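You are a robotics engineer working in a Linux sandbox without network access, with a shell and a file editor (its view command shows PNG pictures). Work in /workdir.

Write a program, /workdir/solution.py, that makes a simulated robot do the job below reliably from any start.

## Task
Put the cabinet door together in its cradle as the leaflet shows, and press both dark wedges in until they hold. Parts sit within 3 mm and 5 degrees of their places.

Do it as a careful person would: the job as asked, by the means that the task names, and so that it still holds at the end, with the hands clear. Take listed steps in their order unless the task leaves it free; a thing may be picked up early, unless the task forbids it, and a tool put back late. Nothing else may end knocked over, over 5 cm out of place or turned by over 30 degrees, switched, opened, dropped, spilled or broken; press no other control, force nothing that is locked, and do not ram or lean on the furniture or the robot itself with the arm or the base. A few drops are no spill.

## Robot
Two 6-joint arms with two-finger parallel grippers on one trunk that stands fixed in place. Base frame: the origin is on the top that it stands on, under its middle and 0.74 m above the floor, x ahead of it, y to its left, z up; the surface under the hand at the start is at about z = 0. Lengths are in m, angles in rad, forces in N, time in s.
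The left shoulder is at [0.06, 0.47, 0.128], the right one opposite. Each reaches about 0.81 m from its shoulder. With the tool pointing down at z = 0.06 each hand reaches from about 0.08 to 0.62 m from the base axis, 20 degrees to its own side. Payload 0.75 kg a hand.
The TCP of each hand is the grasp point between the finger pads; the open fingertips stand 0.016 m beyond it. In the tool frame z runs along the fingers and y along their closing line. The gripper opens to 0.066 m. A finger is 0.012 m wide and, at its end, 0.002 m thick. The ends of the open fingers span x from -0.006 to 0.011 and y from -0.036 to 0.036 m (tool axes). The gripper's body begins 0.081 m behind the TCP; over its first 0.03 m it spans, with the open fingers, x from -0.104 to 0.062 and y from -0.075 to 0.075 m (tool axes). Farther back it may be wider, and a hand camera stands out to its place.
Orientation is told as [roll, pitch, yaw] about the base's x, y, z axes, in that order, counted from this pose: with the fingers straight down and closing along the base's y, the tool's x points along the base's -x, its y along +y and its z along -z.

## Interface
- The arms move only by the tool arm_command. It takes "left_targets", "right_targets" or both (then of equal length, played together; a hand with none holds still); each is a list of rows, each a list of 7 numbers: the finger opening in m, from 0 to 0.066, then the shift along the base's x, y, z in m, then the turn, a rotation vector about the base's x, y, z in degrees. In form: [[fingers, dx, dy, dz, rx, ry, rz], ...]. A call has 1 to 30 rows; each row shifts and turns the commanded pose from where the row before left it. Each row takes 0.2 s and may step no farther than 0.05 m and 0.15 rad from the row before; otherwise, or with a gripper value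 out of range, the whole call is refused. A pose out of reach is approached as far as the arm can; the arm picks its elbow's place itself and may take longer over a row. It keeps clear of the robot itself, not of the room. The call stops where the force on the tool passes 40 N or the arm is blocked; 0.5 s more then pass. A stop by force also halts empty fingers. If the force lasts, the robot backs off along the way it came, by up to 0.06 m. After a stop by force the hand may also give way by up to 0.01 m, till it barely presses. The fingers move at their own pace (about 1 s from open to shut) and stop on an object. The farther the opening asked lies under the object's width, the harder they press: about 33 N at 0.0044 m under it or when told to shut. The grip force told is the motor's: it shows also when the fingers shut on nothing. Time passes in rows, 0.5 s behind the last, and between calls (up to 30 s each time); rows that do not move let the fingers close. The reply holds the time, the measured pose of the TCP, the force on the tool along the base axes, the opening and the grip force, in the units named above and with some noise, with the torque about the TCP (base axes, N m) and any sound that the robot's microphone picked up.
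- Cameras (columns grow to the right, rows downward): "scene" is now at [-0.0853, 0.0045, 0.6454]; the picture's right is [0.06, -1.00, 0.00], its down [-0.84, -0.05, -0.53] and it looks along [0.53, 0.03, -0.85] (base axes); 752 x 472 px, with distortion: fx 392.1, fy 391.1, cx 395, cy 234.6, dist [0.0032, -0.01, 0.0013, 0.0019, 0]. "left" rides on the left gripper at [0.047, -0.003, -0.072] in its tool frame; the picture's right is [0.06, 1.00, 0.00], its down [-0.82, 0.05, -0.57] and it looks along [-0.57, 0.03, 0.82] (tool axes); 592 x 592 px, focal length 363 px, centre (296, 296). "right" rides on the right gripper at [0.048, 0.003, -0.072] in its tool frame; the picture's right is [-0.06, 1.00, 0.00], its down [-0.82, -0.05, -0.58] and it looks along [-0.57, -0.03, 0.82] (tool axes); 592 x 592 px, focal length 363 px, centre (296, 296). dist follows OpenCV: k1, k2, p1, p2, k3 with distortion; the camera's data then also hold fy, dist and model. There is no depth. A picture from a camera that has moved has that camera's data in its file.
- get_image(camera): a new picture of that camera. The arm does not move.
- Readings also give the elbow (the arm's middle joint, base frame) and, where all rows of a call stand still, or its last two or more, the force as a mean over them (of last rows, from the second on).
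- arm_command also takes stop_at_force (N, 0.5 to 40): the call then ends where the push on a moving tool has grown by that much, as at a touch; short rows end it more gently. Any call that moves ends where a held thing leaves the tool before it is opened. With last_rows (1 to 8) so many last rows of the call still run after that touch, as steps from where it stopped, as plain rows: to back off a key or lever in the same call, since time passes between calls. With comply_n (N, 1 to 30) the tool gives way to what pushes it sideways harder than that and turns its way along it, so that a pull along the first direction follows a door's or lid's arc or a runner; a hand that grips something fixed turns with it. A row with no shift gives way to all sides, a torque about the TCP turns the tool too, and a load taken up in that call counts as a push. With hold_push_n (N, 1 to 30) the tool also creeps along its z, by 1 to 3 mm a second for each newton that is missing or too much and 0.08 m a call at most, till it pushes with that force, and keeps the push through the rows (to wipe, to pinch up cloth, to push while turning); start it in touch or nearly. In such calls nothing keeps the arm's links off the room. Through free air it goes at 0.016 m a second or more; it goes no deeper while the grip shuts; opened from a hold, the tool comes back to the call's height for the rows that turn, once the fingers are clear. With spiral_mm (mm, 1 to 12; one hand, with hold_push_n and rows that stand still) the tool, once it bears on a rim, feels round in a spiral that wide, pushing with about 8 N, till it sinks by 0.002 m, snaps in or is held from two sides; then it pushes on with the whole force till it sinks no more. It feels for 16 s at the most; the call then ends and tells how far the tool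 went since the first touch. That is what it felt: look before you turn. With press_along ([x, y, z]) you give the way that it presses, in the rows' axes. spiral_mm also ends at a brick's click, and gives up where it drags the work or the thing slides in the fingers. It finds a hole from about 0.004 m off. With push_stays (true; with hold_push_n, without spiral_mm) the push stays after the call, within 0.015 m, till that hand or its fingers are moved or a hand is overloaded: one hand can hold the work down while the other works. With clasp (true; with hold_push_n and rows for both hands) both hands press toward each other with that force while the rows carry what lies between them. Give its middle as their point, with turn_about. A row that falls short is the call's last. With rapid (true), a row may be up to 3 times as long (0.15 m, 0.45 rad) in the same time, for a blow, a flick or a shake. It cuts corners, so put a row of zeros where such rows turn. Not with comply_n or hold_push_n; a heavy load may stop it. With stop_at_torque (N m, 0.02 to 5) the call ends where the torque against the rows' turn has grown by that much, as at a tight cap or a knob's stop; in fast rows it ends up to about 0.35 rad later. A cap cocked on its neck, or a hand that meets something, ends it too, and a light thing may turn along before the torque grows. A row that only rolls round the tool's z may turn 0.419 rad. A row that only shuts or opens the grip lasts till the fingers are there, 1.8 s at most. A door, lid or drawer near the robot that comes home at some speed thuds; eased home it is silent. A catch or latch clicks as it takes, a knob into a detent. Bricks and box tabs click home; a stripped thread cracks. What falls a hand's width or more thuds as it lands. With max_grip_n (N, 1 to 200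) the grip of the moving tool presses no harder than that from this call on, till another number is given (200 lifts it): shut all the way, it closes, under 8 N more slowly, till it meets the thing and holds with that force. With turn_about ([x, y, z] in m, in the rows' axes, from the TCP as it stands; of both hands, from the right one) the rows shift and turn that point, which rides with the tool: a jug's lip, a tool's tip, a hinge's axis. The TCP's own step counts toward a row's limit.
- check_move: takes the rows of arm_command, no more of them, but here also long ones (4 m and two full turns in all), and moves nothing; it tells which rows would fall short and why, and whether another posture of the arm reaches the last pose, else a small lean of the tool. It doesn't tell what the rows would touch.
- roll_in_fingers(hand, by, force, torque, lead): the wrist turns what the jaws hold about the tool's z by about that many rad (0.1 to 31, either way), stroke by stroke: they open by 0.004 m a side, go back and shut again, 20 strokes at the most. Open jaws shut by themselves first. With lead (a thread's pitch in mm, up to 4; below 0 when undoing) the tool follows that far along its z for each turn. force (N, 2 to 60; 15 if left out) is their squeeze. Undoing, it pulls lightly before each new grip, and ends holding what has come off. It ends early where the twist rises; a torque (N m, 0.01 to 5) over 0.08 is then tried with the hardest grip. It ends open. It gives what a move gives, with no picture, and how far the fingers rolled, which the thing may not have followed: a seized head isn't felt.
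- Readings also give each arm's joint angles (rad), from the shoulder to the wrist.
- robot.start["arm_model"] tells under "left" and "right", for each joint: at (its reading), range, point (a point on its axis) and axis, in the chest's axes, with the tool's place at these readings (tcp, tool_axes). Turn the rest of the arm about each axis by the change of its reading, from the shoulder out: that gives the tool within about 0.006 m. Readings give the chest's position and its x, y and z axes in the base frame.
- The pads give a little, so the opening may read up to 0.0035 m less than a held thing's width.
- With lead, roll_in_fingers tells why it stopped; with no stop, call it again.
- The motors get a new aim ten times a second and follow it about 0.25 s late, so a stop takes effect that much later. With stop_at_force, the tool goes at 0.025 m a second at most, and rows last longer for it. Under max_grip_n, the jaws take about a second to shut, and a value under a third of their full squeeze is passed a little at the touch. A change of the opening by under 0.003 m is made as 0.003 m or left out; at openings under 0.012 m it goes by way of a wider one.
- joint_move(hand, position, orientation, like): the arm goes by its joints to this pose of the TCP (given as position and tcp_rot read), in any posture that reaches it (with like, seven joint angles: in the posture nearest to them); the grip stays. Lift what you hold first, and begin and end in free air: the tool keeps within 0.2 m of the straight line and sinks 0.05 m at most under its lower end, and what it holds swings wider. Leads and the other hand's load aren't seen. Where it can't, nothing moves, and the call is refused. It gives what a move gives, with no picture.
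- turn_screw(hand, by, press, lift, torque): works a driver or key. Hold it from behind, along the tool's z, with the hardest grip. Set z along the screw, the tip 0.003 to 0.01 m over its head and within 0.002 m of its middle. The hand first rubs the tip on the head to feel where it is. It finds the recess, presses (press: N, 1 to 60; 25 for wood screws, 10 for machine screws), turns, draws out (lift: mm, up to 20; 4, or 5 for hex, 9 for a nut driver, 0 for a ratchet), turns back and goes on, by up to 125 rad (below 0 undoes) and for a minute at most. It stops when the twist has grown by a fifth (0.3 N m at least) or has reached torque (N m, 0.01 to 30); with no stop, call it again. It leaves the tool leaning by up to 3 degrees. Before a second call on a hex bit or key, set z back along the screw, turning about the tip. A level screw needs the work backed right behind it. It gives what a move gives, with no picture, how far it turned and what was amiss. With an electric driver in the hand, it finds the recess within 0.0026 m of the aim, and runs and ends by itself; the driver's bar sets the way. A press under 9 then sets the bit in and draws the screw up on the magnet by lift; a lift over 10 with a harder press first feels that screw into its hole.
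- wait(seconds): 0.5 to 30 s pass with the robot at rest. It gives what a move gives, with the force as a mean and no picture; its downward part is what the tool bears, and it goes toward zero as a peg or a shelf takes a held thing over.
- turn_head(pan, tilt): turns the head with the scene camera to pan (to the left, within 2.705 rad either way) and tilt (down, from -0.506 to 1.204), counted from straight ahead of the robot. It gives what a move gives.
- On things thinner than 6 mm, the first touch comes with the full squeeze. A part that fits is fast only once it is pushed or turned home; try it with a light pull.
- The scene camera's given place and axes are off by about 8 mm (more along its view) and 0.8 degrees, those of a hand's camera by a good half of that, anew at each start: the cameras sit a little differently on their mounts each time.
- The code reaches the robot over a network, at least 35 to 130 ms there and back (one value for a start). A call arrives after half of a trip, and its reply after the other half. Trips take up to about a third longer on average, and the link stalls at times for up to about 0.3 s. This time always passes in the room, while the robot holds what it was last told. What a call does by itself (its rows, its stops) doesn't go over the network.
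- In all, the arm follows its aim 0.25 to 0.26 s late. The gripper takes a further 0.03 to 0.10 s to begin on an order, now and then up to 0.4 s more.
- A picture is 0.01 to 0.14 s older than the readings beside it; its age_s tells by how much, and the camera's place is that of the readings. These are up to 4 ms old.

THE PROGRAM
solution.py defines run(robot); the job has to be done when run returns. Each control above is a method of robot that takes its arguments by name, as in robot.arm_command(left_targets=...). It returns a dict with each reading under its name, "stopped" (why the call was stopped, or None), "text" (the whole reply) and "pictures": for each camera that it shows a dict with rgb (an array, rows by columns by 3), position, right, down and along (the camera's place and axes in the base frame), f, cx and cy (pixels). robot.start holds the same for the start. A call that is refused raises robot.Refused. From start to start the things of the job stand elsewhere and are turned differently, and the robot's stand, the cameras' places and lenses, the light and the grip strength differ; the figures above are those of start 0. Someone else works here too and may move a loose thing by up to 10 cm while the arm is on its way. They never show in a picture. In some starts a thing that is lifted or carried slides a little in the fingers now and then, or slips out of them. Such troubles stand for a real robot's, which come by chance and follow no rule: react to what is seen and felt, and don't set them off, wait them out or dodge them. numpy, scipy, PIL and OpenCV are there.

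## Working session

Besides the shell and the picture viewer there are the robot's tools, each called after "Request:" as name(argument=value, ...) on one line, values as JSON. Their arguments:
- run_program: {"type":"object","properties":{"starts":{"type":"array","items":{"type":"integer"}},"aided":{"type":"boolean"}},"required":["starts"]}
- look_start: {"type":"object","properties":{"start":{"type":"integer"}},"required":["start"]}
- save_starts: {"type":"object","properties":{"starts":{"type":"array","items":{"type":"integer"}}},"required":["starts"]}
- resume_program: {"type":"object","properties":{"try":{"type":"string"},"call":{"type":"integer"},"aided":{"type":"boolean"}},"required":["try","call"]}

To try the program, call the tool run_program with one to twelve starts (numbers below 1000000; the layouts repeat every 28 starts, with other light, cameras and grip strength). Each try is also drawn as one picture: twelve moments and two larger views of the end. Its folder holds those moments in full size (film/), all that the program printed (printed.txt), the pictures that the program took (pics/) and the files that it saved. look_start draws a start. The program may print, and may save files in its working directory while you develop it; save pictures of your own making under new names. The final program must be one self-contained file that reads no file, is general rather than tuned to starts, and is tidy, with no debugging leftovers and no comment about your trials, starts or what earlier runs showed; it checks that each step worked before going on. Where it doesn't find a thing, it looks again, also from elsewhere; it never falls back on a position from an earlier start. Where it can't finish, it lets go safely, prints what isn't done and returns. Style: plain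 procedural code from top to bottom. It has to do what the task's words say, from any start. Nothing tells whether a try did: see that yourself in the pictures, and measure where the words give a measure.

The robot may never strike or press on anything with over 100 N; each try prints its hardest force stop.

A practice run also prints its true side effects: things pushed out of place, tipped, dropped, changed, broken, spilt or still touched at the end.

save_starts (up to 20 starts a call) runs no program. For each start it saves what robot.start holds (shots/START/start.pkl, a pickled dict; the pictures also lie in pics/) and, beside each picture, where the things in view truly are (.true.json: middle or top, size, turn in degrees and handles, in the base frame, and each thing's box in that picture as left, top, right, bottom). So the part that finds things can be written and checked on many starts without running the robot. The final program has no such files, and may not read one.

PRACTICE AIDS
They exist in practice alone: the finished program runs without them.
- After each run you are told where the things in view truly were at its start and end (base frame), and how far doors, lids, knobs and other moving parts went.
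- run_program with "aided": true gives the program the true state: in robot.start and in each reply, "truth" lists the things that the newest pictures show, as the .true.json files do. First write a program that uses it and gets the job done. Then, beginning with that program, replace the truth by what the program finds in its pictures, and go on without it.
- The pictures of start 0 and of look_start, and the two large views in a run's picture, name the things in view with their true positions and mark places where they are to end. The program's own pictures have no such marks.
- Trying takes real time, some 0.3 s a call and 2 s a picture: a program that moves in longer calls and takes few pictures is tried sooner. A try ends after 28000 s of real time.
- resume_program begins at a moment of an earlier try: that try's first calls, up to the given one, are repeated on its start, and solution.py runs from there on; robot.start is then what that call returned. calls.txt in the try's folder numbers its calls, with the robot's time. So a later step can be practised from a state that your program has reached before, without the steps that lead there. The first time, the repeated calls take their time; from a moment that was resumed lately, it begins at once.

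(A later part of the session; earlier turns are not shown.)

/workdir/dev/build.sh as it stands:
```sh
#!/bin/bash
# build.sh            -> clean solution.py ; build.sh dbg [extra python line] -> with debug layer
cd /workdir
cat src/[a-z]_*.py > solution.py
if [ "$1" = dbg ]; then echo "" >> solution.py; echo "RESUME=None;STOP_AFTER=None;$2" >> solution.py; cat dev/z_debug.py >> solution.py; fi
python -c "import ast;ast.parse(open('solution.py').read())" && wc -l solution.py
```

```bash
cd /workdir; cat src/i_job.py; cat dev/z_debug.py dev/fake.py dev/ov.py dev/sub.py
```

```text
# ---------------------------------------------------------------- putting parts in

TROUBLES = 12
FINGERTIP = np.array([0.005, 0.0, 0.017])


def plan_put(job, arm):
    """The best seat for the part as it is held now, or None."""
    kind = job["things"][arm["held"]]["kind"]
    flips = np.array(SYMMETRIES[kind])
    plans = []
    for seat in seats_for(job, kind):
        index, joints, cost = seat_holds(job, arm, arm["held"], seat, flips @ inverse(arm["grip"]),
                                         np.full(len(flips), arm["width"]))
        plans += [{"cost": cost[k], "seat": seat, "flip": flips[index[k]], "joints": joints[k]}
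                  for k in range(len(index))]
    return min(plans, key=lambda plan: plan["cost"], default=None)


def watch(job, arm, name, points, keep_off):
    """Takes the free hand to where it looks along the door at these points, with the cradle in view too."""
    across, middle, marks = job["jig"][:3, 0], points.mean(0), jig_points(job)

    def liking(view, joints):
        sight = unit(middle - view["pose"][:3, 3])
        return 0.6 * showing(view, marks, bodies_of(job)).mean() - 1.2 * max(abs(sight @ across) - 0.3, 0)

    size = np.ptp(points, axis=0).max()
    return look_at(job, arm, points, (0.13 + 0.4 * size, 0.24 + 0.4 * size), liking, [name], keep_off)


def height_of(thing):
    """How far the part's leading points are above their seat."""
    tips = np.array(FITS[thing["kind"]][2])
    return apply(inverse(thing["seat"]) @ thing["pose"], tips)[:, 2] - tips[:, 2]


def wiggle(job, arm, thing, height, radius):
    """Moves the part round in small circles while it bears lightly on what has stopped it."""
    twist = radius / PITCH if thing["kind"] == "upper stile" else 0
    follow(job, arm, [thing["seat"] @ shift(radius * np.cos(angle) * (not twist or angle < 7), radius * np.sin(angle), height)
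                      @ turn(z=twist * np.cos(angle) * (angle > 7)) @ inverse(arm["grip"])
                      for angle in np.arange(17) * np.pi / 4] + [thing["seat"] @ shift(z=height) @ inverse(arm["grip"])])


def lower(job, arm, thing):
    """Lowers the lined-up part as far as it goes without force."""
    entry, release, tips = FITS[thing["kind"]]
    height, stalls = height_of(thing).mean(), 0
    while height > release + 0.001 and stalls < 3:
        near_rim = any(-0.003 < height - rim < 0.012 for rim in (entry, 0.129, 0.035, 0.009))
        aim = max(height - (0.005 if near_rim else 0.01), release - 0.002)
        edge_toward(job, arm, thing["seat"] @ shift(z=aim) @ inverse(arm["grip"]), apply(arm["grip"], tips),
                    (1, 1, 0.7), False)
        if height - height_of(thing).mean() < 0.3 * (height - aim):
            stalls += 1
            if height > release + 0.003:
                wiggle(job, arm, thing, aim, 0.0005 + 0.0012 * stalls)
        elif height - height_of(thing).mean() > 0.004:
            stalls = 0
        height = height_of(thing).mean()


def put(job, arm, plan):
    """Lines the held part up over its seat, lowers it in and lets go."""
    name, watcher = arm["held"], job["arms"][OTHER[arm["hand"]]]
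    thing, seat = job["things"][name], plan["seat"]
    entry, release, tips = FITS[thing["kind"]]
    arm["grip"] = arm["grip"] @ plan["flip"]
    thing["seat"] = seat
    park(job, watcher)
    travel(job, arm, plan["joints"][-1])
    around = np.vstack([apply(seat @ shift(z=entry), tips) + offset
                        for offset in job["rng"].normal(size=(16, 3)) * [0.006, 0.008, 0.006] + [0, 0, 0.015]])
    views = watch(job, watcher, name, around, [body for joints in plan["joints"] for body in arm_bodies(arm, joints)])
    measure_held(job, arm, pictures(job, arm["hand"]), views + pictures(job, "scene"))
    for attempt in range(4):
        for _ in range(3):
            above = seat @ shift(z=entry + 0.004) @ inverse(arm["grip"])
            settle(job, arm, above, apply(arm["grip"], tips), (1, 1, 0.3))
            before = thing["pose"]
            measure_held(job, arm, pictures(job, watcher["hand"], "scene"))
            if np.abs(apply(before, tips) - apply(thing["pose"], tips)).max() < 0.001:
                break
        lower(job, arm, thing)
        measure_held(job, arm, pictures(job, watcher["hand"], "scene"))
        if height_of(thing).max() < release + 0.007:
            break
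        steer(job, arm, shift(z=entry + HOVER - height_of(thing).min()) @ tool_of(arm))
    else:
        raise RuntimeError(f"the {thing['kind']} doesn't go in")
    arm["held"] = None
    thing["state"] = "placed"
    set_fingers(job, arm, widest(arm, plan["joints"][:2], arm["width"], bodies_of(job, name)))
    back_off(job, arm)
    check_placed(job, name, arm["hand"])


def check_placed(job, name, near):
    """Measures a part in the door with all cameras; that of the hand which is near it counts least."""
    own, *others = pictures(job, near, OTHER[near], "scene")
    doubt = own_spread(job["things"][name]["seat"], np.array([0.001, 0.001, 0.004]), 0.01)
    if not refit(job, name, [[own], others], doubt):
        lose(job, name)


def push_home(job, name, force):
    """Presses on the top of a placed part, where it stands highest, with the shut fingertips."""
    thing = job["things"][name]
    tips = np.array(FITS[thing["kind"]][2])
    top = np.r_[0.9 * tips[height_of(thing).argmax(), :2], SHAPES[thing["kind"]]["high"][2]]
    tools = np.array([turn(x=np.pi) @ turn(z=roll) @ shift(*-FINGERTIP) for roll in np.radians(np.arange(0, 360, 15))])
    plans = []
    for arm in job["arms"].values():
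        index, joints, cost = holds(arm, pose(thing["seat"][:3, :3], apply(thing["pose"], top)) @ tools,
                                    np.zeros(len(tools)), np.zeros(3), bodies_of(job, name))
        plans += [(cost[k] + length(SHOULDER[arm["hand"]] - thing["pose"][:3, 3]), arm["hand"], index[k], joints[k])
                  for k in range(len(index))]
    if not plans:
        raise RuntimeError(f"the {thing['kind']} can't be reached from above")
    _, hand, index, joints = min(plans, key=lambda plan: plan[0])
    arm, watcher = job["arms"][hand], job["arms"][OTHER[hand]]
    park(job, watcher)
    set_fingers(job, arm, 0)
    travel(job, arm, joints[0])
    check_placed(job, name, hand)
    touch = pose(thing["seat"][:3, :3], apply(thing["pose"], top)) @ tools[index]
    settle(job, arm, touch @ shift(z=-0.004), [FINGERTIP], (1, 1, 0.3))
    down = -thing["seat"][:3, 2]
    try:
        for _ in range(12):
            before = apply(tool_of(arm), FINGERTIP)
            sunk = (before - apply(touch, FINGERTIP)) @ down
            steer(job, arm, touch @ shift(z=sunk + 0.005))
            if (apply(tool_of(arm), FINGERTIP) - before) @ down < 0.001 or sunk > height_of(thing).max() + 0.003:
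                break
        for share in (0.5, 0.8, 1, 1, 0.3):
            press(job, arm, FINGERTIP, down * force * share)
    finally:
        steer(job, arm, touch @ shift(z=-BACK_OFF))
    thing["pose"] = shift(*down * height_of(thing).mean() / 2) @ thing["pose"]
    check_placed(job, name, hand)


def seated(thing):
    change = difference(thing["pose"], thing["seat"])
    return length(change[:3]) < 0.002 and height_of(thing).max() < 0.002 and length(change[3:]) < 0.07


# ---------------------------------------------------------------- the job

def lying_on(job, name):
    """The loose things that would be lifted along with this one."""
    thing = job["things"][name]
    points = apply(thing["pose"], SHAPES[thing["kind"]]["points"])
    lifted = np.vstack([points + [0, 0, lift] for lift in (0.008, 0.02, 0.035)])
    return [other for other, loose in job["things"].items()
            if other != name and loose["state"] == "loose" and loose["pose"][2, 3] > thing["pose"][2, 3] - 0.005
            and loose["kind"] in RAILS and within(SHAPES["rail"], apply(inverse(loose["pose"]), lifted), -0.002).any()]


def hemmed_in(job, name):
    """Whether the growing door would keep the hands from taking this part well."""
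    thing = job["things"][name]
    tools, widths, costs = GRASPS[thing["kind"]]
    around, least = bodies_of(job, *(other for other in LOOSE if other != "leaflet")), []
    for bodies in (around, around + door_to_come(job, thing["kind"])):
        found = [holds(arm, thing["pose"] @ tools, widths, LIFT, bodies) for arm in job["arms"].values()]
        least.append(min((cost + costs[index]).min(initial=9) for index, _, cost in found))
    return least[1] > least[0] + 0.4


def take_one(job, names, onward=True):
    """Picks up one of the named parts, the uppermost first."""
    things = job["things"]
    for name in sorted(names, key=lambda name: 0.01 * things[name].get("misses", 0) + len(lying_on(job, name))
                       - things[name]["pose"][2, 3]):
        plan = plan_pick(job, name, onward)
        if plan:
            return pick(job, name, plan)
    raise RuntimeError(f"the {things[names[0]]['kind']} lies where the fingers can't take it")


def clear_cradle(job):
    """One step toward moving aside the parts that the growing door would hem in. Gives True once there are none."""
    holder = next((arm for arm in job["arms"].values() if arm["held"]), None)
    if holder:
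        return set_down(job, holder)
    check_loose(job)
    names = [name for name in LOOSE if name != "leaflet" and not job["things"][name].get("moved") and hemmed_in(job, name)]
    if not names:
        return True
    take_one(job, names + [other for name in names for other in lying_on(job, name)], onward=False)


def deliver(job, arm):
    """Puts the held part into the door, after handing it over where this hold won't do."""
    name = arm["held"]
    if job["things"][name]["kind"] == "rail":
        read_grooves(job, arm)
    for _ in range(5):
        taker = job["arms"][OTHER[arm["hand"]]]
        plan = plan_put(job, arm)
        if plan and plan["cost"] < HAND_OVER:
            return put(job, arm, plan)
        better = plan_hand_over(job, arm, good_grasps(job, taker, name))
        if plan and not better:
            return put(job, arm, plan)
        better = better or plan_hand_over(job, arm, GRASPS[job["things"][name]["kind"]])
        if not better:
            break
        hand_over(job, arm, better)
        arm = taker
    raise RuntimeError(f"no hold was found with which the {job['things'][name]['kind']} can be put in")


def fit_parts(job, names):
    """One step toward seating the named parts in the door. Gives True once they all are."""
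    things = job["things"]
    holder = next((arm for arm in job["arms"].values() if arm["held"]), None)
    proud = [name for name in names if things[name]["state"] == "placed" and not seated(things[name])]
    waiting = [name for name in names if things[name]["state"] != "placed"]
    if holder:
        deliver(job, holder)
    elif proud:
        push_home(job, proud[0], 28 if things[proud[0]]["kind"] == "wedge" else 15)
        if not seated(things[proud[0]]):
            raise RuntimeError(f"the {things[proud[0]]['kind']} is not seated")
    elif waiting:
        check_loose(job)
        take_one(job, waiting)
    return not (holder or proud or waiting)


def persist(step, job, *arguments):
    """Repeats a step until it tells that its work is done, and begins it anew after a trouble."""
    troubles = 0
    while True:
        try:
            if step(job, *arguments):
                return
        except RuntimeError as trouble:
            troubles += 1
            if troubles > TROUBLES:
                raise
            print(f"Trying again: {trouble}.")


STEPS = [("rails", ["rail 1", "rail 2", "rail 3"]), ("panels", ["panel 1", "panel 2"]),
         ("upper stile", ["upper stile"]), ("wedges", ["wedge 1", "wedge 2"])]


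def run(robot):
    job = begin(robot)
    left = [title for title, _ in STEPS]
    try:
        find_jig(job)
        survey(job)
        persist(clear_cradle, job)
        for title, names in STEPS:
            persist(fit_parts, job, names)
            left.remove(title)
    except RuntimeError as trouble:
        print(f"Gave up: {trouble}. Not done: {', '.join(left)}.")
    for arm in job["arms"].values():
        park(job, arm)

# ================= debug layer =================
import pickle,time,traceback,sys,warnings
np.set_printoptions(precision=2,suppress=True,linewidth=220)
LOG=open('log.txt','w');DB={'n':0,'clock':0,'depth':0,'views':[],'calls':[],'job':None,'t0':time.time(),'truth':None}
def log(*a): print('%4d %6.1f'%(DB['n'],DB['clock']),' '*DB['depth'],*a,file=LOG,flush=True)
def mm(d): return '[%s|%s]'%(' '.join('%.1f'%x for x in d[:3]*1000),' '.join('%.1f'%x for x in np.degrees(d[3:])))
class Wrap:
    def __init__(s,r): s.r=r;s.start=r.start;s.Refused=r.Refused
    def __getattr__(s,k):
        def f(**a):
            DB['n']+=1
            try: rep=getattr(s.r,k)(**a)
            except s.Refused as e: DB['n']-=1;log('REFUSED',k,str(e)[:200]);raise
            DB['clock']=rep.get('clock',DB['clock'])
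            if rep.get('truth'): DB['truth']=rep['truth']
            if k!='get_image':
                DB['calls'].append((DB['n'],k,a,{x:y for x,y in rep.items() if x not in('pictures','text','truth')},{h:(m['aim'].copy(),m['lead'].copy()) for h,m in DB['job']['arms'].items()} if DB['job'] else None))
                if rep['stopped']: log('STOPPED',k,rep['stopped'])
                t=[l for l in rep['text'].split('\n') if any(w in l.lower() for w in ('sound','heard','click','thud','short'))]
                if t: log('TEXT',' '.join(t)[:200])
            return rep
        return f
def traced(name,show=lambda *a,**k:'',after=None,check=False):
    f=globals()[name]
    def g(*a,**k):
        if check: checkpoint(name)
        log(name,show(*a,**k));DB['depth']+=1
        try:
            r=f(*a,**k)
            if after: log('->',after(r,*a,**k))
            return r
        except RuntimeError as e: log('!!',e);raise
        finally: DB['depth']-=1
    globals()[name]=g
def checkpoint(name):
    job=DB['job'];pickle.dump({k:v for k,v in job.items() if k!='robot'},open('ck_%04d.pkl'%DB['n'],'wb'));dump()
def dump(): pickle.dump({'views':DB['views'],'calls':DB['calls']},open('log.pkl','wb'))
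NAME={id(s):k for k,s in SHAPES.items()}
_fit_camera,_snap,_fit_body,_begin,_run=fit_camera,snap,fit_body,begin,run
def fit_camera(view,fixed,others,start,doubt,rng):
    r=_fit_camera(view,fixed,others,start,doubt,rng);DB['cam']='s%.2f n%d %s'%(r['support'],r['count'],mm(difference(r['pose'],start)));return r
def snap(job,camera):
    DB['cam']='';v=_snap(job,camera);v['n']=DB['n'];log('snap',camera,DB['cam'],'' if v.get('fitted') else 'UNFIT')
    DB['views'].append({**{k:x for k,x in v.items() if k not in('image','robot')},'camera':camera,'robot':[(NAME[id(s)],T) for s,T in v['robot']],'things':{k:dict(t) for k,t in job['things'].items()}});return v
def fit_body(views,shape,others,start,doubt,rng):
    r=_fit_body(views,shape,others,start,doubt,rng);DB.setdefault('fits',[]).append((views[0].get('n'),r['support'],r['worth'],r['count']));return r
_refit=refit
def refit(job,name,groups,doubt):
    DB['fits']=[];t=job['things'][name];b=t['pose'];r=_refit(job,name,groups,doubt);views=sum(groups,[])
    log('refit',name,r,' '.join('%d:s%.2f w%.2f n%d'%max([f for f in DB['fits'] if f[0]==g[0]['n']],key=lambda f:f[1]+f[2]) for g in groups if g),'moved',mm(difference(t['pose'],b)),('seat '+mm(difference(inverse(t['seat'])@t['pose'],pose()))) if 'seat' in t else t['pose'][:3,3]*1000)
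    for v in DB['views'][-4:]:
        if v['n'] in [u['n'] for u in views]: v['things'][name]=dict(t)
    return r
def begin(robot):
    if RESUME:
        job=pickle.load(open(RESUME,'rb'));job['robot']=robot;DB['n']=int(RESUME[-8:-4])
        globals().update(find_jig=lambda j:None,survey=lambda j:None,clear_cradle=lambda j:True)
    else: job=_begin(robot)
    DB['job']=job;return job
def desc(g): return 'cl%s ap%s pin%s'%('xyz'[np.abs(g[:3,1]).argmax()],np.round(g[:3,2],1),np.round(apply(g,PINCH)*1000).astype(int))
traced('find_jig',after=lambda r,job:job['jig'][:2,3]*1000);traced('survey',after=lambda r,job:[a['errors']*1000 for a in job['arms'].values()])
traced('find',lambda v,s,*a:NAME[id(s)],lambda r,*a:r and 'score %.2f s%.2f w%.2f n%d %s'%(r['score'],r['support'],r['worth'],r['count'],r['pose'][:3,3]*1000))
traced('take_one',lambda job,n,**k:n);traced('deliver');traced('set_down')
traced('pick',lambda job,n,p:'%s %s %s cost %.1f'%(n,p['arm']['hand'],desc(p['grasp']),p['cost']))
traced('hand_over',lambda job,g,p:'to %s %s'%(p['arm']['hand'],desc(p['grasp'])))
traced('close_on',after=lambda r,job,n,p:'width %.4f'%p['arm']['width'])
traced('put',lambda job,a,p:'%s %s seat %s cost %.1f'%(a['held'],a['hand'],p['seat'][:3,3]*1000,p['cost']))
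traced('push_home',lambda job,n,f:n);traced('lower');traced('check_placed')
traced('groove_contrast',after=lambda r,*a:r)
traced('settle',after=lambda r,*a,**k:'%.1f'%(r*1000))
_steer,_press=steer,press
def steer(job,arm,goal,*a,**k):
    b=difference(goal,tool_of(arm));_steer(job,arm,goal,*a,**k);log('steer',arm['hand'][0],mm(b),'miss',mm(difference(tool_of(arm),goal)),'F',arm['force'].round(0))
_edge=edge_toward
def edge_toward(job,arm,goal,pts,*a):
    e=lambda:((apply(tool_of(arm),pts)-apply(goal,pts))*1000).round(1).tolist();b=e();r=_edge(job,arm,goal,pts,*a)
    if r: log('edge',b,'->',e(),'F',arm['force'].round(0))
    return r
traced('wiggle',lambda j,a,t,h,r:'%.1f'%(h*1000),lambda r,j,a,t,*x:height_of(t)*1000)
def press(job,arm,p,f):
    b=tool_of(arm);_press(job,arm,p,f);log('press',f,'moved',mm(difference(tool_of(arm),b)),'F',arm['force'].round(0))
_fit_parts=fit_parts
class Done(Exception): pass
def fit_parts(job,names):
    if not RESUME or DB['n']>int(RESUME[-8:-4]) or any(job['things'][n]['state']!='placed' or not seated(job['things'][n]) for n in names): checkpoint('fit')
    r=_fit_parts(job,names)
    if r and STOP_AFTER in names: raise Done
    return r
def run(robot):
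    try: _run(Wrap(robot))
    except Done: pass
    except Exception: traceback.print_exc(file=LOG);print(traceback.format_exc()[-600:])
    checkpoint('end');log('end');print('calls',DB['n'],'clock %.0f real %.0f cpu %.0f'%(DB['clock'],time.time()-DB['t0'],time.process_time()))
# offline kinematic test: python dev/fake.py 0 1 2 ...
exec(open('/workdir/dev/lib.py').read())
import types,traceback
def all_truth(st):
    out={}
    for s in (st,st+28):
        for f in glob.glob(f'/workdir/shots/{s}/pics/*.true.json'):
            for t in json.load(open(f))['things']: out[t['name'],tuple(np.round(t['centre'],2))]=t
    o=[]
    for t in out.values():
        if not any(u['name']==t['name'] and length(np.subtract(u['centre'],t['centre']))<.01 for u in o): o.append(t)
    return o
def layout(st):
    tr=all_truth(st);C=cradle_of(tr);th=jig_things(C);n=0;rails=[]
    for t in tr:
        yaw=rotation([0,0,np.radians(t['yaw']+90)]);c=list(t['centre'])
        if t['name']=='door leaflet': c[2]=0;th['leaflet']=dict(kind='leaflet',pose=pose(yaw,c),state='loose')
        if t['name']=='upper stile': th['upper stile']=dict(kind='upper stile',pose=pose(yaw,c),state='loose')
        if 'rail' in t['name']: rails.append(t)
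    for t in sorted(rails,key=lambda t:t['centre'][2]):
        n+=1;yaw=rotation([0,0,np.radians(t['yaw']+90)]);c=t['centre'];tl=np.radians(t['tilt'])
        if abs(c[2]-.0225)<.002 and t['tilt']>87: cands=[pose(rotation([0,0,np.radians(t['yaw']+a)])@rotation([np.pi/2,0,0]),c) for a in (0,)]
        else: cands=[pose(yaw@rotation([0,s*tl,0]),c) for s in (1,-1)]
        B=[(SHAPES[x['kind']],x['pose']) for x in th.values()]
        def pen(T):
            P=apply(T,SHAPES['rail']['points']);g=gaps_to(B,P[:,None],np.zeros(1));return np.minimum(g,0).sum()+np.minimum(P[:,2],0).sum()
        T=max(cands,key=pen);th[f'rail {n}']=dict(kind='rail',pose=T,state='loose',true=t['name'],pen=pen(T))
    return C,th
class Fake:
    class Refused(Exception): pass
    def __init__(s,st):
        s.start=pickle.load(open(f'/workdir/shots/{st}/start.pkl','rb'));s.n=0;s.t=0;s.next_width=0
        s.q={h:np.delete(s.start[h+'_joint angles'],2) for h in HANDS};s.w={h:.066 for h in HANDS}
    def reply(s):
        s.n+=1;r={'stopped':None}
        for h in HANDS: r.update({h+'_joint angles':np.insert(s.q[h],2,0),h+'_position':tool_pose(h,s.q[h],NO_ERRORS)[:3,3],h+'_width':s.w[h],h+'_contact_force':[0,0,0]})
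        return r
    def wait(s,seconds): s.t+=seconds;return s.reply()
    def joint_move(s,hand,position,orientation,like): s.q[hand]=np.delete(like,2);s.t+=2;return s.reply()
    def arm_command(s,**k):
        (h,rows),=k.items();h=h.split('_')[0];T=tool_pose(h,s.q[h],NO_ERRORS);s.t+=.5+.2*len(rows)
        for r in rows:
            T=nudged(T,np.r_[r[1:4],np.radians(r[4:])]);s.w[h]=r[0] if r[0]>0 else s.next_width
        q=postures(h,T[None],NO_ERRORS)[int(s.q[h][4]<0),0]
        if np.isfinite(q).all(): s.q[h]=q
        else: print('  fake: unreachable row')
        return s.reply()
FRICTION=FRICTION*0+1e-9
def sag(arm,j): return np.zeros(6)
NP=[0]
def snap(job,camera):
    NP[0]+=1
    return {**job['scene lens'],'pose':job['scene'][0] if camera=='scene' else camera_model(job['arms'][camera],job['arms'][camera]['joints'])[0],'robot':[]}
def refit(job,name,views,doubt):
    t=job['things'][name]
    if t['state']=='placed': t['pose']=t['seat']@shift(z=.008 if t['kind']=='wedge' and not t.get('pushed') else 0)
    return True
def check_loose(job):
    for a in job['arms'].values(): park(job,a)
def groove_contrast(job,name,view,side): return .5 if job['things'][name]['true']=='middle rail' or side==job['things'][name].setdefault('side',job['rng'].choice([1,-1])) else 0
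def press(job,arm,p,f): pass
def desc(g): return 'cl%s ap%s pin%s'%('xyz'[np.abs(g[:3,1]).argmax()],np.round(g[:3,2],1),np.round(apply(g,PINCH)*1000).astype(int))
_close=close_on
def close_on(job,name,plan):
    job['robot'].next_width=plan['width']-.0005
    OUT.append('%s%s'%(plan['arm']['hand'][0].upper(),'(%.1f)'%plan['cost'] if 'cost' in plan else '>'))
    if VERB: print('   grasp',name,plan['arm']['hand'],desc(plan['grasp']),'toolz',(job['things'][name]['pose']@plan['grasp'])[:3,2].round(2),'open %.3f'%plan['arm']['opening'])
    _close(job,name,plan)
_put=put
def put(job,arm,plan):
    OUT.append('[%s %.2f %.1f]'%(job['things'][arm['held']]['kind'][:3],(inverse(job['jig'])@plan['seat'])[1,3],plan['cost']))
    if VERB: print('   put toolz',tool_pose(arm['hand'],plan['joints'][1],NO_ERRORS)[:3,2].round(2),plan['joints'][1].round(2))
    _put(job,arm,plan)
_sd=set_down
def set_down(job,arm):
    n=arm['held'];_sd(job,arm);OUT.append('{down %s %s}'%(n,job['things'][n]['pose'][:3,3].round(2)))
_watch=watch
def watch(job,arm,name,points,keep):
    v=_watch(job,arm,name,points,keep)
    if not v: OUT.append('NOVIEW')
    elif VERB: print('   watch from',(v[0]['pose'][:3,3]-points.mean(0)).round(2))
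    return v
_push=push_home
def push_home(job,name,f):
    job['robot'].next_width=0;job['things'][name]['pushed']=1;_push(job,name,f)
VERB='-v' in sys.argv;TROUBLES=1
_travel=travel
def travel(job,arm,goal):
    try: _travel(job,arm,goal)
    except RuntimeError:
        B=obstacles_for(job,arm);N=[k for k,t in job['things'].items() if k!=arm['held']]+['o']*6
        for q in (arm['joints'],goal):
            g=[room_for(arm,q,[b],arm['width'],load_of(job,arm))[0] for b in B];print('   route',q.round(2),'%.1f'%(min(g)*1000),N[np.argmin(g)],'self %.1f'%(1000*room_for(arm,q,[],arm['width'],load_of(job,arm))[0]),[f.name for f in traceback.extract_stack()][-4:-1])
        raise
if __name__=='__main__':
  for st in [int(a) for a in sys.argv[1:] if a[0]!='-']:
    OUT=[];t0=time.time();NP[0]=0
    R=Fake(st);job=begin(R);job['jig'],job['things']=layout(st);job['scene']=(view_of(R.start['pictures']['scene'])['pose'],None)
    try:
        for a in job['arms'].values():
            swing(job,a,a['joints']-[0,.3,0,0,0,0])
        for a in job['arms'].values(): park(job,a)
        job['floor']=0
        LOOSE={k:0 for k in job['things'] if k[:4] in('leaf','uppe') or k in('rail 1','rail 2','rail 3')};persist(clear_cradle,job)
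        for title,names in STEPS: persist(fit_parts,job,[n for n in names if n in job['things']])
        for a in job['arms'].values(): park(job,a)
    except RuntimeError as e: OUT.append('FAIL %s'%e)
    print(st,job['jig'][:2,3],len(job['things']),'pen%.2f'%min(t.get('pen',0) for t in job['things'].values()),' '.join(OUT),'| cpu %.0f calls %d pics %d t %.0f'%(time.time()-t0,R.n,NP[0],R.t),flush=True)
# overlay: python dev/ov.py RUN thing n1 n2 ... [-z scale] : crops round the thing with edge samples
exec(open('/workdir/dev/lib.py').read())
from PIL import Image
def load_view(run,n,L=None):
    L=L or pickle.load(open(f'/workdir/runs/{run}/log.pkl','rb'))
    v=dict([v for v in L['views'] if v['n']==n][0])
    fs=sorted(glob.glob(f'/workdir/runs/{run}/pics/[0-9]*_*.png'),key=lambda f:int(os.path.basename(f).split('_')[0]))
    fs=[f for f in fs if not os.path.basename(f).startswith('000')]
    f=fs[[u['n'] for u in L['views']].index(n)+len(fs)-len(L['views'])]
    j=json.load(open(f[:-4]+'.json'));j['rgb']=np.array(Image.open(f).convert('RGB'))
    v['image']=view_of(j)['image'];v['robot']=[(SHAPES[k],T) for k,T in v['robot']];return v
if __name__=='__main__':
    run,name=sys.argv[1:3];ims=[];L=pickle.load(open(f'/workdir/runs/{run}/log.pkl','rb'))
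    for n in [int(a) for a in sys.argv[3:] if a[0]!='-']:
        v=load_view(run,n,L);job={'things':v['things']}
        if name=='all': im=dots(v,bodies_of(job),range(len(bodies_of(job))));ims.append(im);continue
        t=v['things'][name];B=[(SHAPES[t['kind']],t['pose'])]+bodies_of(job,name)
        px,d=project(v,apply(t['pose'],B[0][0]['points']));px=np.clip(px[d>.02],0,v['size']-1)
        c=(px.min(0)+px.max(0))/2;r=max(np.ptp(px,axis=0).max()/2+15,40);s=240/r
        S=max(1,int(np.ceil(s)));im=dots(v,B,[0],S) if '-raw' not in sys.argv else cv2.resize(np.clip(v['image'],0,255).astype(np.uint8),None,fx=S,fy=S,interpolation=cv2.INTER_CUBIC)
        im=cv2.warpAffine(im,np.array([[s/S,0,240-s*c[0]],[0,s/S,240-s*c[1]]]),(480,480));ims.append(im)
    grid(ims,min(len(ims),3))
def sub(f,a,b,n=1):
    f=f if f.startswith('/') else '/workdir/'+f
    s=open(f).read(); assert a in s,(f,a); open(f,'w').write(s.replace(a,b) if n==0 else s.replace(a,b,n))
```

```bash
cd /workdir; dev/build.sh dbg "TROUBLES=2"
```

```text
2079 solution.py
```

Request:
run_program(starts=[13,1,6,20])

```text
start 13: the program ran to its end; ended at 504 s after 458 calls; force stops 0; side effects: none; picture: runs/013_start13/film.png
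truly, at the start (base frame, m): upper stile middle [0.134, 0.068, 0.023], turned -76.0 degrees; end rail middle [0.424, 0.067, 0.01], turned 28.0 degrees; middle rail middle [0.49, 0.321, 0.01], turned 137.0 degrees; end rail middle [0.334, 0.459, 0.01], turned -112.0 degrees; raised panel middle [0.334, -0.3, 0.074], turned -90.0 degrees; raised panel middle [0.398, -0.3, 0.074], turned -90.0 degrees; dark wedge middle [0.25, -0.258, 0.028], turned -90.0 degrees; dark wedge middle [0.25, -0.302, 0.028], turned -90.0 degrees; lower stile middle [0.315, 0.03, 0.035], turned -90.0 degrees; door leaflet middle [0.67, 0.167, 0.133], turned -83.0 degrees
truly, at the end (base frame, m): upper stile middle [0.134, 0.068, 0.023], turned -76.0 degrees; end rail middle [0.315, -0.121, 0.117], turned 90.0 degrees; middle rail middle [0.315, 0.03, 0.117], turned 90.0 degrees; end rail middle [0.315, 0.179, 0.117], turned -90.0 degrees; raised panel middle [0.315, -0.045, 0.116], turned -90.0 degrees; raised panel middle [0.398, -0.3, 0.074], turned -90.0 degrees; dark wedge middle [0.25, -0.258, 0.028], turned -90.0 degrees; dark wedge middle [0.25, -0.302, 0.028], turned -90.0 degrees
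Trying again: the end rail can't be made out in the hand.
Trying again: the left arm can't follow a straight line here.
Trying again: the panel can't be reached from above.
Gave up: the panel can't be reached from above. Not done: panels, upper stile, wedges.
calls 454 clock 504 real 762 cpu 49

start 1: the program ran to its end; ended at 760 s after 723 calls; force stops 0; side effects: door wedge0 is still touched; picture: runs/013_start1/film.png
truly, at the start (base frame, m): upper stile middle [0.483, -0.077, 0.023], turned 104.0 degrees; end rail middle [0.159, 0.121, 0.01], turned 34.0 degrees; middle rail middle [0.33, 0.458, 0.01], turned 66.0 degrees; end rail middle [0.477, 0.244, 0.01], turned 161.0 degrees; raised panel middle [0.334, -0.3, 0.074], turned -90.0 degrees; raised panel middle [0.398, -0.3, 0.074], turned -90.0 degrees; dark wedge middle [0.25, -0.258, 0.028], turned -90.0 degrees; dark wedge middle [0.25, -0.302, 0.028], turned -90.0 degrees; lower stile middle [0.315, 0.03, 0.035], turned -90.0 degrees; door leaflet middle [0.675, 0.024, 0.133], turned -85.0 degrees
truly, at the end (base frame, m): upper stile middle [0.315, 0.03, 0.2], turned 90.0 degrees; end rail middle [0.315, 0.18, 0.117], turned -90.0 degrees; middle rail middle [0.315, 0.031, 0.117], turned 90.0 degrees; end rail middle [0.315, -0.119, 0.117], turned 90.0 degrees; raised panel middle [0.315, -0.045, 0.116], turned -90.0 degrees; raised panel middle [0.315, 0.105, 0.116], turned -90.0 degrees; dark wedge middle [0.254, -0.47, 0.362], turned 2.0 degrees; dark wedge middle [0.25, -0.302, 0.028], turned -90.0 degrees
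Trying again: the rail is not where it was.
Trying again: the wedge can't be made out in the hand.
Trying again: the wedge can't be made out in the hand.
Gave up: the wedge can't be made out in the hand. Not done: wedges.
calls 716 clock 760 real 1182 cpu 65

start 6: the program ran to its end; ended at 16 s after 11 calls; force stops 0; side effects: none; picture: runs/013_start6/film.png
truly, at the start (base frame, m): upper stile middle [0.164, -0.016, 0.023], turned -86.0 degrees; end rail middle [0.446, 0.212, 0.01], turned 148.0 degrees; middle rail middle [0.279, 0.386, 0.01], turned 71.0 degrees; end rail middle [0.419, 0.056, 0.01], turned -50.0 degrees; raised panel middle [0.284, -0.35, 0.074], turned -90.0 degrees; raised panel middle [0.348, -0.35, 0.074], turned -90.0 degrees; dark wedge middle [0.2, -0.308, 0.028], turned -90.0 degrees; dark wedge middle [0.2, -0.352, 0.028], turned -90.0 degrees; lower stile middle [0.265, -0.02, 0.035], turned -90.0 degrees; door leaflet middle [0.645, -0.035, 0.133], turned -90.0 degrees
truly, at the end (base frame, m): upper stile middle [0.164, -0.016, 0.023], turned -86.0 degrees; end rail middle [0.446, 0.212, 0.01], turned 148.0 degrees; middle rail middle [0.279, 0.386, 0.01], turned 71.0 degrees; end rail middle [0.419, 0.056, 0.01], turned -50.0 degrees; raised panel middle [0.284, -0.35, 0.074], turned -90.0 degrees; raised panel middle [0.348, -0.35, 0.074], turned -90.0 degrees; dark wedge middle [0.2, -0.308, 0.028], turned -90.0 degrees; dark wedge middle [0.2, -0.352, 0.028], turned -90.0 degrees
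Gave up: the left arm did not get to its posture. Not done: rails, panels, upper stile, wedges.
calls 11 clock 16 real 17 cpu 2

start 20: the program ran to its end; ended at 596 s after 560 calls; force stops 0; side effects: none; picture: runs/013_start20/film.png
truly, at the start (base frame, m): upper stile middle [0.192, 0.03, 0.023], turned -90.0 degrees; end rail middle [0.093, 0.079, 0.01], turned 3.0 degrees; middle rail middle [0.295, 0.456, 0.01], turned 58.0 degrees; end rail middle [0.403, 0.191, 0.01], turned -29.0 degrees; raised panel middle [0.284, -0.3, 0.074], turned -90.0 degrees; raised panel middle [0.348, -0.3, 0.074], turned -90.0 degrees; dark wedge middle [0.2, -0.258, 0.028], turned -90.0 degrees; dark wedge middle [0.2, -0.302, 0.028], turned -90.0 degrees; lower stile middle [0.265, 0.03, 0.035], turned -90.0 degrees; door leaflet middle [0.627, -0.058, 0.133], turned -86.0 degrees
truly, at the end (base frame, m): upper stile middle [0.164, 0.046, 0.023], turned -87.0 degrees; end rail middle [0.265, -0.12, 0.117], turned 90.0 degrees; middle rail middle [0.265, 0.03, 0.117], turned 90.0 degrees; end rail middle [0.265, 0.179, 0.117], turned -89.0 degrees; raised panel middle [0.265, -0.044, 0.116], turned -90.0 degrees; raised panel middle [0.348, -0.3, 0.074], turned -90.0 degrees; dark wedge middle [0.2, -0.258, 0.028], turned -90.0 degrees; dark wedge middle [0.2, -0.302, 0.028], turned -90.0 degrees
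Trying again: the upper stile slipped out of the hand.
Trying again: the rail slipped out of the hand.
Trying again: the panel is not seated.
Trying again: the panel can't be reached from above.
Gave up: the panel can't be reached from above. Not done: panels, upper stile, wedges.
calls 558 clock 596 real 880 cpu 61
```

```bash
cd /workdir/runs; cat 013_start6/log.txt; tail -n 14 013_start6/calls.txt | cut -c1-260; grep -vE "^ *[0-9]+ +[0-9.]+ +(steer|snap|edge|settle|-> [0-9.]+$)" 013_start13/log.txt | cut -c1-200 | tail -n +20
```

```text
   0    0.0  find_jig 
   6    7.9   !! the left arm did not get to its posture
  11   16.0  end
1 1.1 s joint_move
2 2.2 s joint_move
3 3.9 s joint_move
4 5.2 s joint_move
5 6.5 s joint_move
6 7.9 s joint_move
7 10.3 s joint_move
8 11.3 s joint_move
9 12.9 s joint_move
10 14.5 s joint_move
11 16.0 s joint_move
  83  103.5    refit rail 2 True 82:s0.60 w0.48 n54 83:s0.92 w0.58 n75 moved [0.6 -0.1 -0.8|0.1 0.8 0.3] [317.2  464.18  75.55]
  83  103.5  deliver 
  88  110.3   refit rail 2 True 88:s0.80 w0.61 n48 moved [0.1 5.1 -0.5|-0.0 0.1 0.3] [127.92  11.46 435.45]
  88  110.3   groove_contrast 
  92  115.3   refit rail 2 True 92:s0.66 w0.46 n101 moved [-2.0 3.3 -3.7|-0.5 -0.2 -0.6] [136.95  34.45 427.71]
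  92  115.3   groove_contrast 
  92  115.3   put rail 2 left seat [301.78 186.74 117.  ] cost 0.1
 103  127.0    refit rail 2 True 101:s0.82 w0.70 n25 99:s0.45 w0.62 n26 moved [6.5 -1.1 -3.2|-0.0 0.8 0.2] seat [-6.3 0.2 50.5|-0.4 -0.6 -0.1]
 111  134.2    refit rail 2 True 110:s0.71 w0.64 n21 moved [0.1 2.7 1.8|-0.5 0.6 0.5] seat [-0.2 -1.6 51.0|0.2 -0.5 0.9]
 119  141.3    refit rail 2 True 118:s0.56 w0.64 n22 moved [0.2 0.8 0.6|1.4 -0.4 0.3] seat [-0.1 0.6 48.6|-1.4 0.2 0.9]
 124  145.6    refit rail 2 True 123:s0.64 w0.63 n22 moved [0.3 0.2 -0.4|0.1 0.0 -0.1] seat [-0.5 0.9 49.0|-0.6 -0.3 0.7]
 124  145.6    lower 
 128  151.2     wiggle 30.2
 129  155.4      -> [34.89]
 130  156.4     wiggle 29.9
 131  160.6      -> [34.83]
 132  161.7     wiggle 29.8
 133  165.9      -> [29.67]
 136  167.0    refit rail 2 False 135:s0.48 w0.64 n22 moved [0.0 0.0 0.0|0.0 0.0 0.0] seat [-1.6 -2.7 29.7|-0.5 0.0 0.2]
 136  167.0    !! the end rail can't be made out in the hand
 136  167.0   !! the end rail can't be made out in the hand
 136  167.0  deliver 
 136  167.0   put rail 2 left seat [301.78 186.74 117.  ] cost 0.1
 149  181.7    refit rail 2 True 147:s0.87 w0.69 n27 145:s0.65 w0.59 n23 moved [-0.7 -0.4 -0.1|-1.2 0.3 -0.4] seat [1.7 0.9 53.3|1.0 -0.7 -0.6]
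 153  184.8    refit rail 2 True 152:s0.77 w0.65 n23 moved [0.0 0.1 -0.0|0.2 0.0 -0.1] seat [0.4 0.0 46.9|-0.3 0.1 -0.0]
 153  184.8    lower 
 164  194.7    refit rail 2 True 163:s0.83 w0.63 n26 moved [0.4 -0.2 0.7|0.1 0.6 -0.1] seat [-0.7 -0.7 0.8|-0.5 0.0 -0.3]
 166  197.9    check_placed 
 170  199.1     refit rail 2 True 168:s0.89 w0.66 n52 169:s0.89 w0.58 n32 moved [-0.5 -1.3 -0.3|-0.5 -0.0 0.0] seat [-0.2 0.5 0.4|0.0 0.0 -0.3]
 178  209.3  take_one ['rail 1', 'rail 3']
 178  209.3   pick rail 3 left cly ap[0.9 0.  0.5] pin[-4  0  0] cost 0.5
 184  216.5    refit rail 3 True 183:s0.69 w0.59 n26 184:s0.74 w0.55 n117 moved [0.7 -0.2 1.0|0.6 -0.4 -0.1] [477.01 328.25  10.35]
 184  216.5    close_on 
 194  227.5     -> width 0.0442
 198  230.6    refit rail 3 True 197:s0.74 w0.58 n31 198:s0.85 w0.60 n72 moved [-1.3 -1.1 -2.0|-0.6 0.4 -0.0] [472.17 328.46  70.95]
 198  230.6  deliver 
 204  237.4   refit rail 3 True 204:s0.88 w0.59 n40 moved [-0.4 4.2 0.6|-0.1 0.3 -0.2] [143.24 -26.52 409.94]
 204  237.4   groove_contrast 
 204  237.4   REFUSED joint_move it found no way there; nothing moved
 208  242.3   refit rail 3 True 208:s0.84 w0.54 n61 moved [-1.5 -1.3 -2.5|-0.8 -0.5 0.8] [145.77 -72.74 396.59]
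 208  242.3   groove_contrast 
 208  242.3   put rail 3 left seat [302.39  36.74 117.  ] cost 0.1
 219  255.1    refit rail 3 True 217:s0.70 w0.68 n24 215:s0.83 w0.62 n32 moved [11.1 0.4 -3.4|0.3 -2.2 -0.5] seat [9.0 1.3 51.3|0.3 -2.2 -0.5]
 228  262.7    refit rail 3 True 227:s0.83 w0.66 n15 moved [0.5 3.4 -1.6|-0.7 0.2 0.7] seat [-0.2 3.2 45.4|-0.7 0.2 0.9]
 236  269.6    refit rail 3 True 235:s0.80 w0.58 n17 moved [-0.3 0.2 0.6|-0.3 0.1 0.2] seat [0.7 0.2 49.2|-0.8 -0.1 0.1]
 236  269.6    lower 
 244  278.7     wiggle 4.9
 245  282.9      -> [4.77]
 249  285.0    refit rail 3 True 248:s0.75 w0.68 n9 moved [0.1 1.4 0.6|1.3 -0.1 1.6] seat [-0.1 2.2 0.9|1.3 -0.3 2.0]
 251  289.0    check_placed 
 255  290.1     refit rail 3 True 253:s0.87 w0.62 n36 254:s0.75 w0.68 n9 moved [-0.5 -2.7 -1.2|-1.1 0.2 -0.1] seat [-0.6 -0.6 -0.3|0.2 -0.0 1.9]
 263  300.5  take_one ['rail 1']
 263  300.5   pick rail 1 right cly ap[0.7 0.  0.7] pin[ -4   0 -48] cost 1.5
 270  307.7    refit rail 1 True 269:s0.63 w0.52 n40 270:s0.80 w0.64 n121 moved [0.8 -0.0 0.9|-0.5 0.7 0.2] [412.24  74.69  10.18]
 270  307.7    close_on 
 280  319.4     -> width 0.0445
 284  322.5    refit rail 1 True 283:s0.89 w0.61 n41 284:s0.85 w0.62 n52 moved [-1.0 0.6 0.2|-0.1 0.8 0.7] [410.46  74.24  65.27]
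 284  322.5  deliver 
 289  328.9   refit rail 1 True 289:s0.89 w0.58 n119 moved [-1.5 3.9 0.1|-0.8 -1.2 1.4] [127.38  26.37 413.99]
 289  328.9   groove_contrast 
 293  333.8   refit rail 1 True 293:s0.87 w0.64 n72 moved [2.5 2.0 2.6|0.1 -0.1 -0.4] [132.63   9.91 440.21]
 293  333.8   groove_contrast 
 293  333.8   put rail 1 right seat [ 302.99 -113.26  117.  ] cost 0.0
 306  350.7    refit rail 1 True 304:s0.83 w0.59 n55 302:s0.77 w0.61 n62 moved [-2.9 0.9 2.5|-0.0 0.4 0.1] seat [-0.6 -1.4 54.6|-0.2 0.4 -0.2]
 314  357.7    refit rail 1 True 313:s0.81 w0.61 n71 moved [0.2 -0.2 0.3|0.6 0.5 0.6] seat [1.5 1.1 50.4|0.2 0.3 0.5]
 314  357.7    lower 
 326  368.7    refit rail 1 True 325:s0.79 w0.67 n45 moved [-1.1 0.3 -0.1|-1.4 -0.5 0.1] seat [-0.4 0.2 0.4|-1.3 -0.6 0.3]
 328  372.8    check_placed 
 332  373.9     refit rail 1 True 330:s0.89 w0.58 n82 331:s0.70 w0.66 n44 moved [0.4 -0.7 -0.1|1.3 0.7 -0.6] seat [-0.0 -0.5 0.4|0.1 0.1 -0.3]
 334  377.4  REFUSED joint_move it found no way there; nothing moved
 342  386.5  take_one ['panel 1', 'panel 2']
 342  386.5   pick panel 1 right clx ap[ 0.   0.3 -1. ] pin[  0 -24  32] cost 0.8
 349  393.2    refit panel 1 True 348:s0.68 w0.45 n19 349:s0.84 w0.47 n84 moved [-0.1 0.3 -0.1|0.1 0.7 -0.0] [ 322.64 -292.92   73.89]
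 349  393.2    close_on 
 359  404.1     -> width 0.0154
 363  407.2    refit panel 1 True 362:s0.85 w0.46 n31 363:s0.74 w0.49 n73 moved [-0.2 1.0 -27.3|0.9 -0.4 -0.3] [ 320.78 -293.06  109.69]
 363  407.2  deliver 
 363  407.2   hand_over to left clx ap[-0.  -0.3  1. ] pin[  0   0 -32]
 370  415.3    refit panel 1 True 369:s0.71 w0.41 n83 370:s0.89 w0.43 n76 moved [-8.4 -21.0 -39.5|-43.6 -6.8 13.2] [199.16 -64.37 343.61]
 371  418.9    REFUSED joint_move it found no way there; nothing moved
 372  420.6    REFUSED joint_move it found no way there; nothing moved
 377  425.2    refit panel 1 True 377:s0.88 w0.52 n22 moved [1.4 -1.6 -1.9|-0.8 -0.5 0.4] [200.18 -65.47 343.18]
 377  425.2    close_on 
 377  425.2      !! the left arm can't follow a straight line here
 377  425.2     !! the left arm can't follow a straight line here
 377  425.2    !! the left arm can't follow a straight line here
 377  425.2   !! the left arm can't follow a straight line here
 377  425.2  deliver 
 377  425.2   put panel 1 right seat [302.69 -38.26 116.  ] cost 0.5
 391  441.6    refit panel 1 True 389:s0.82 w0.40 n86 387:s0.83 w0.42 n156 moved [-1.2 -6.8 -1.9|-4.0 0.6 0.0] seat [-2.2 -6.4 179.2|-4.2 0.5 0.1]
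 400  449.6    refit panel 1 True 399:s0.82 w0.38 n145 moved [-0.2 -0.5 -0.5|-1.0 0.3 0.0] seat [-0.4 0.0 177.1|-0.8 0.1 -0.4]
 408  456.4    refit panel 1 True 407:s0.81 w0.37 n142 moved [-0.2 -0.7 -0.3|-0.4 -0.0 0.1] seat [1.3 0.7 178.0|-0.6 -0.3 -0.1]
 416  463.3    refit panel 1 True 415:s0.81 w0.37 n147 moved [0.2 -0.5 -0.2|-0.3 0.1 -0.1] seat [0.8 0.7 179.6|-0.5 -0.0 0.0]
 416  463.3    lower 
 443  489.9    refit panel 1 True 442:s0.70 w0.36 n70 moved [-0.4 -2.4 -1.1|-2.5 0.1 0.5] seat [-0.4 -1.9 2.5|-2.8 0.5 0.8]
 445  493.8    check_placed 
 449  494.9     refit panel 1 True 447:s0.89 w0.46 n76 448:s0.74 w0.38 n97 moved [0.5 -1.3 -3.8|1.5 0.3 -0.5] seat [0.1 -3.2 -1.3|-1.3 0.7 0.3]
 449  494.9  push_home panel 1
 449  494.9   !! the panel can't be reached from above
 449  494.9  push_home panel 1
 449  494.9   !! the panel can't be reached from above
 454  504.3  end
```

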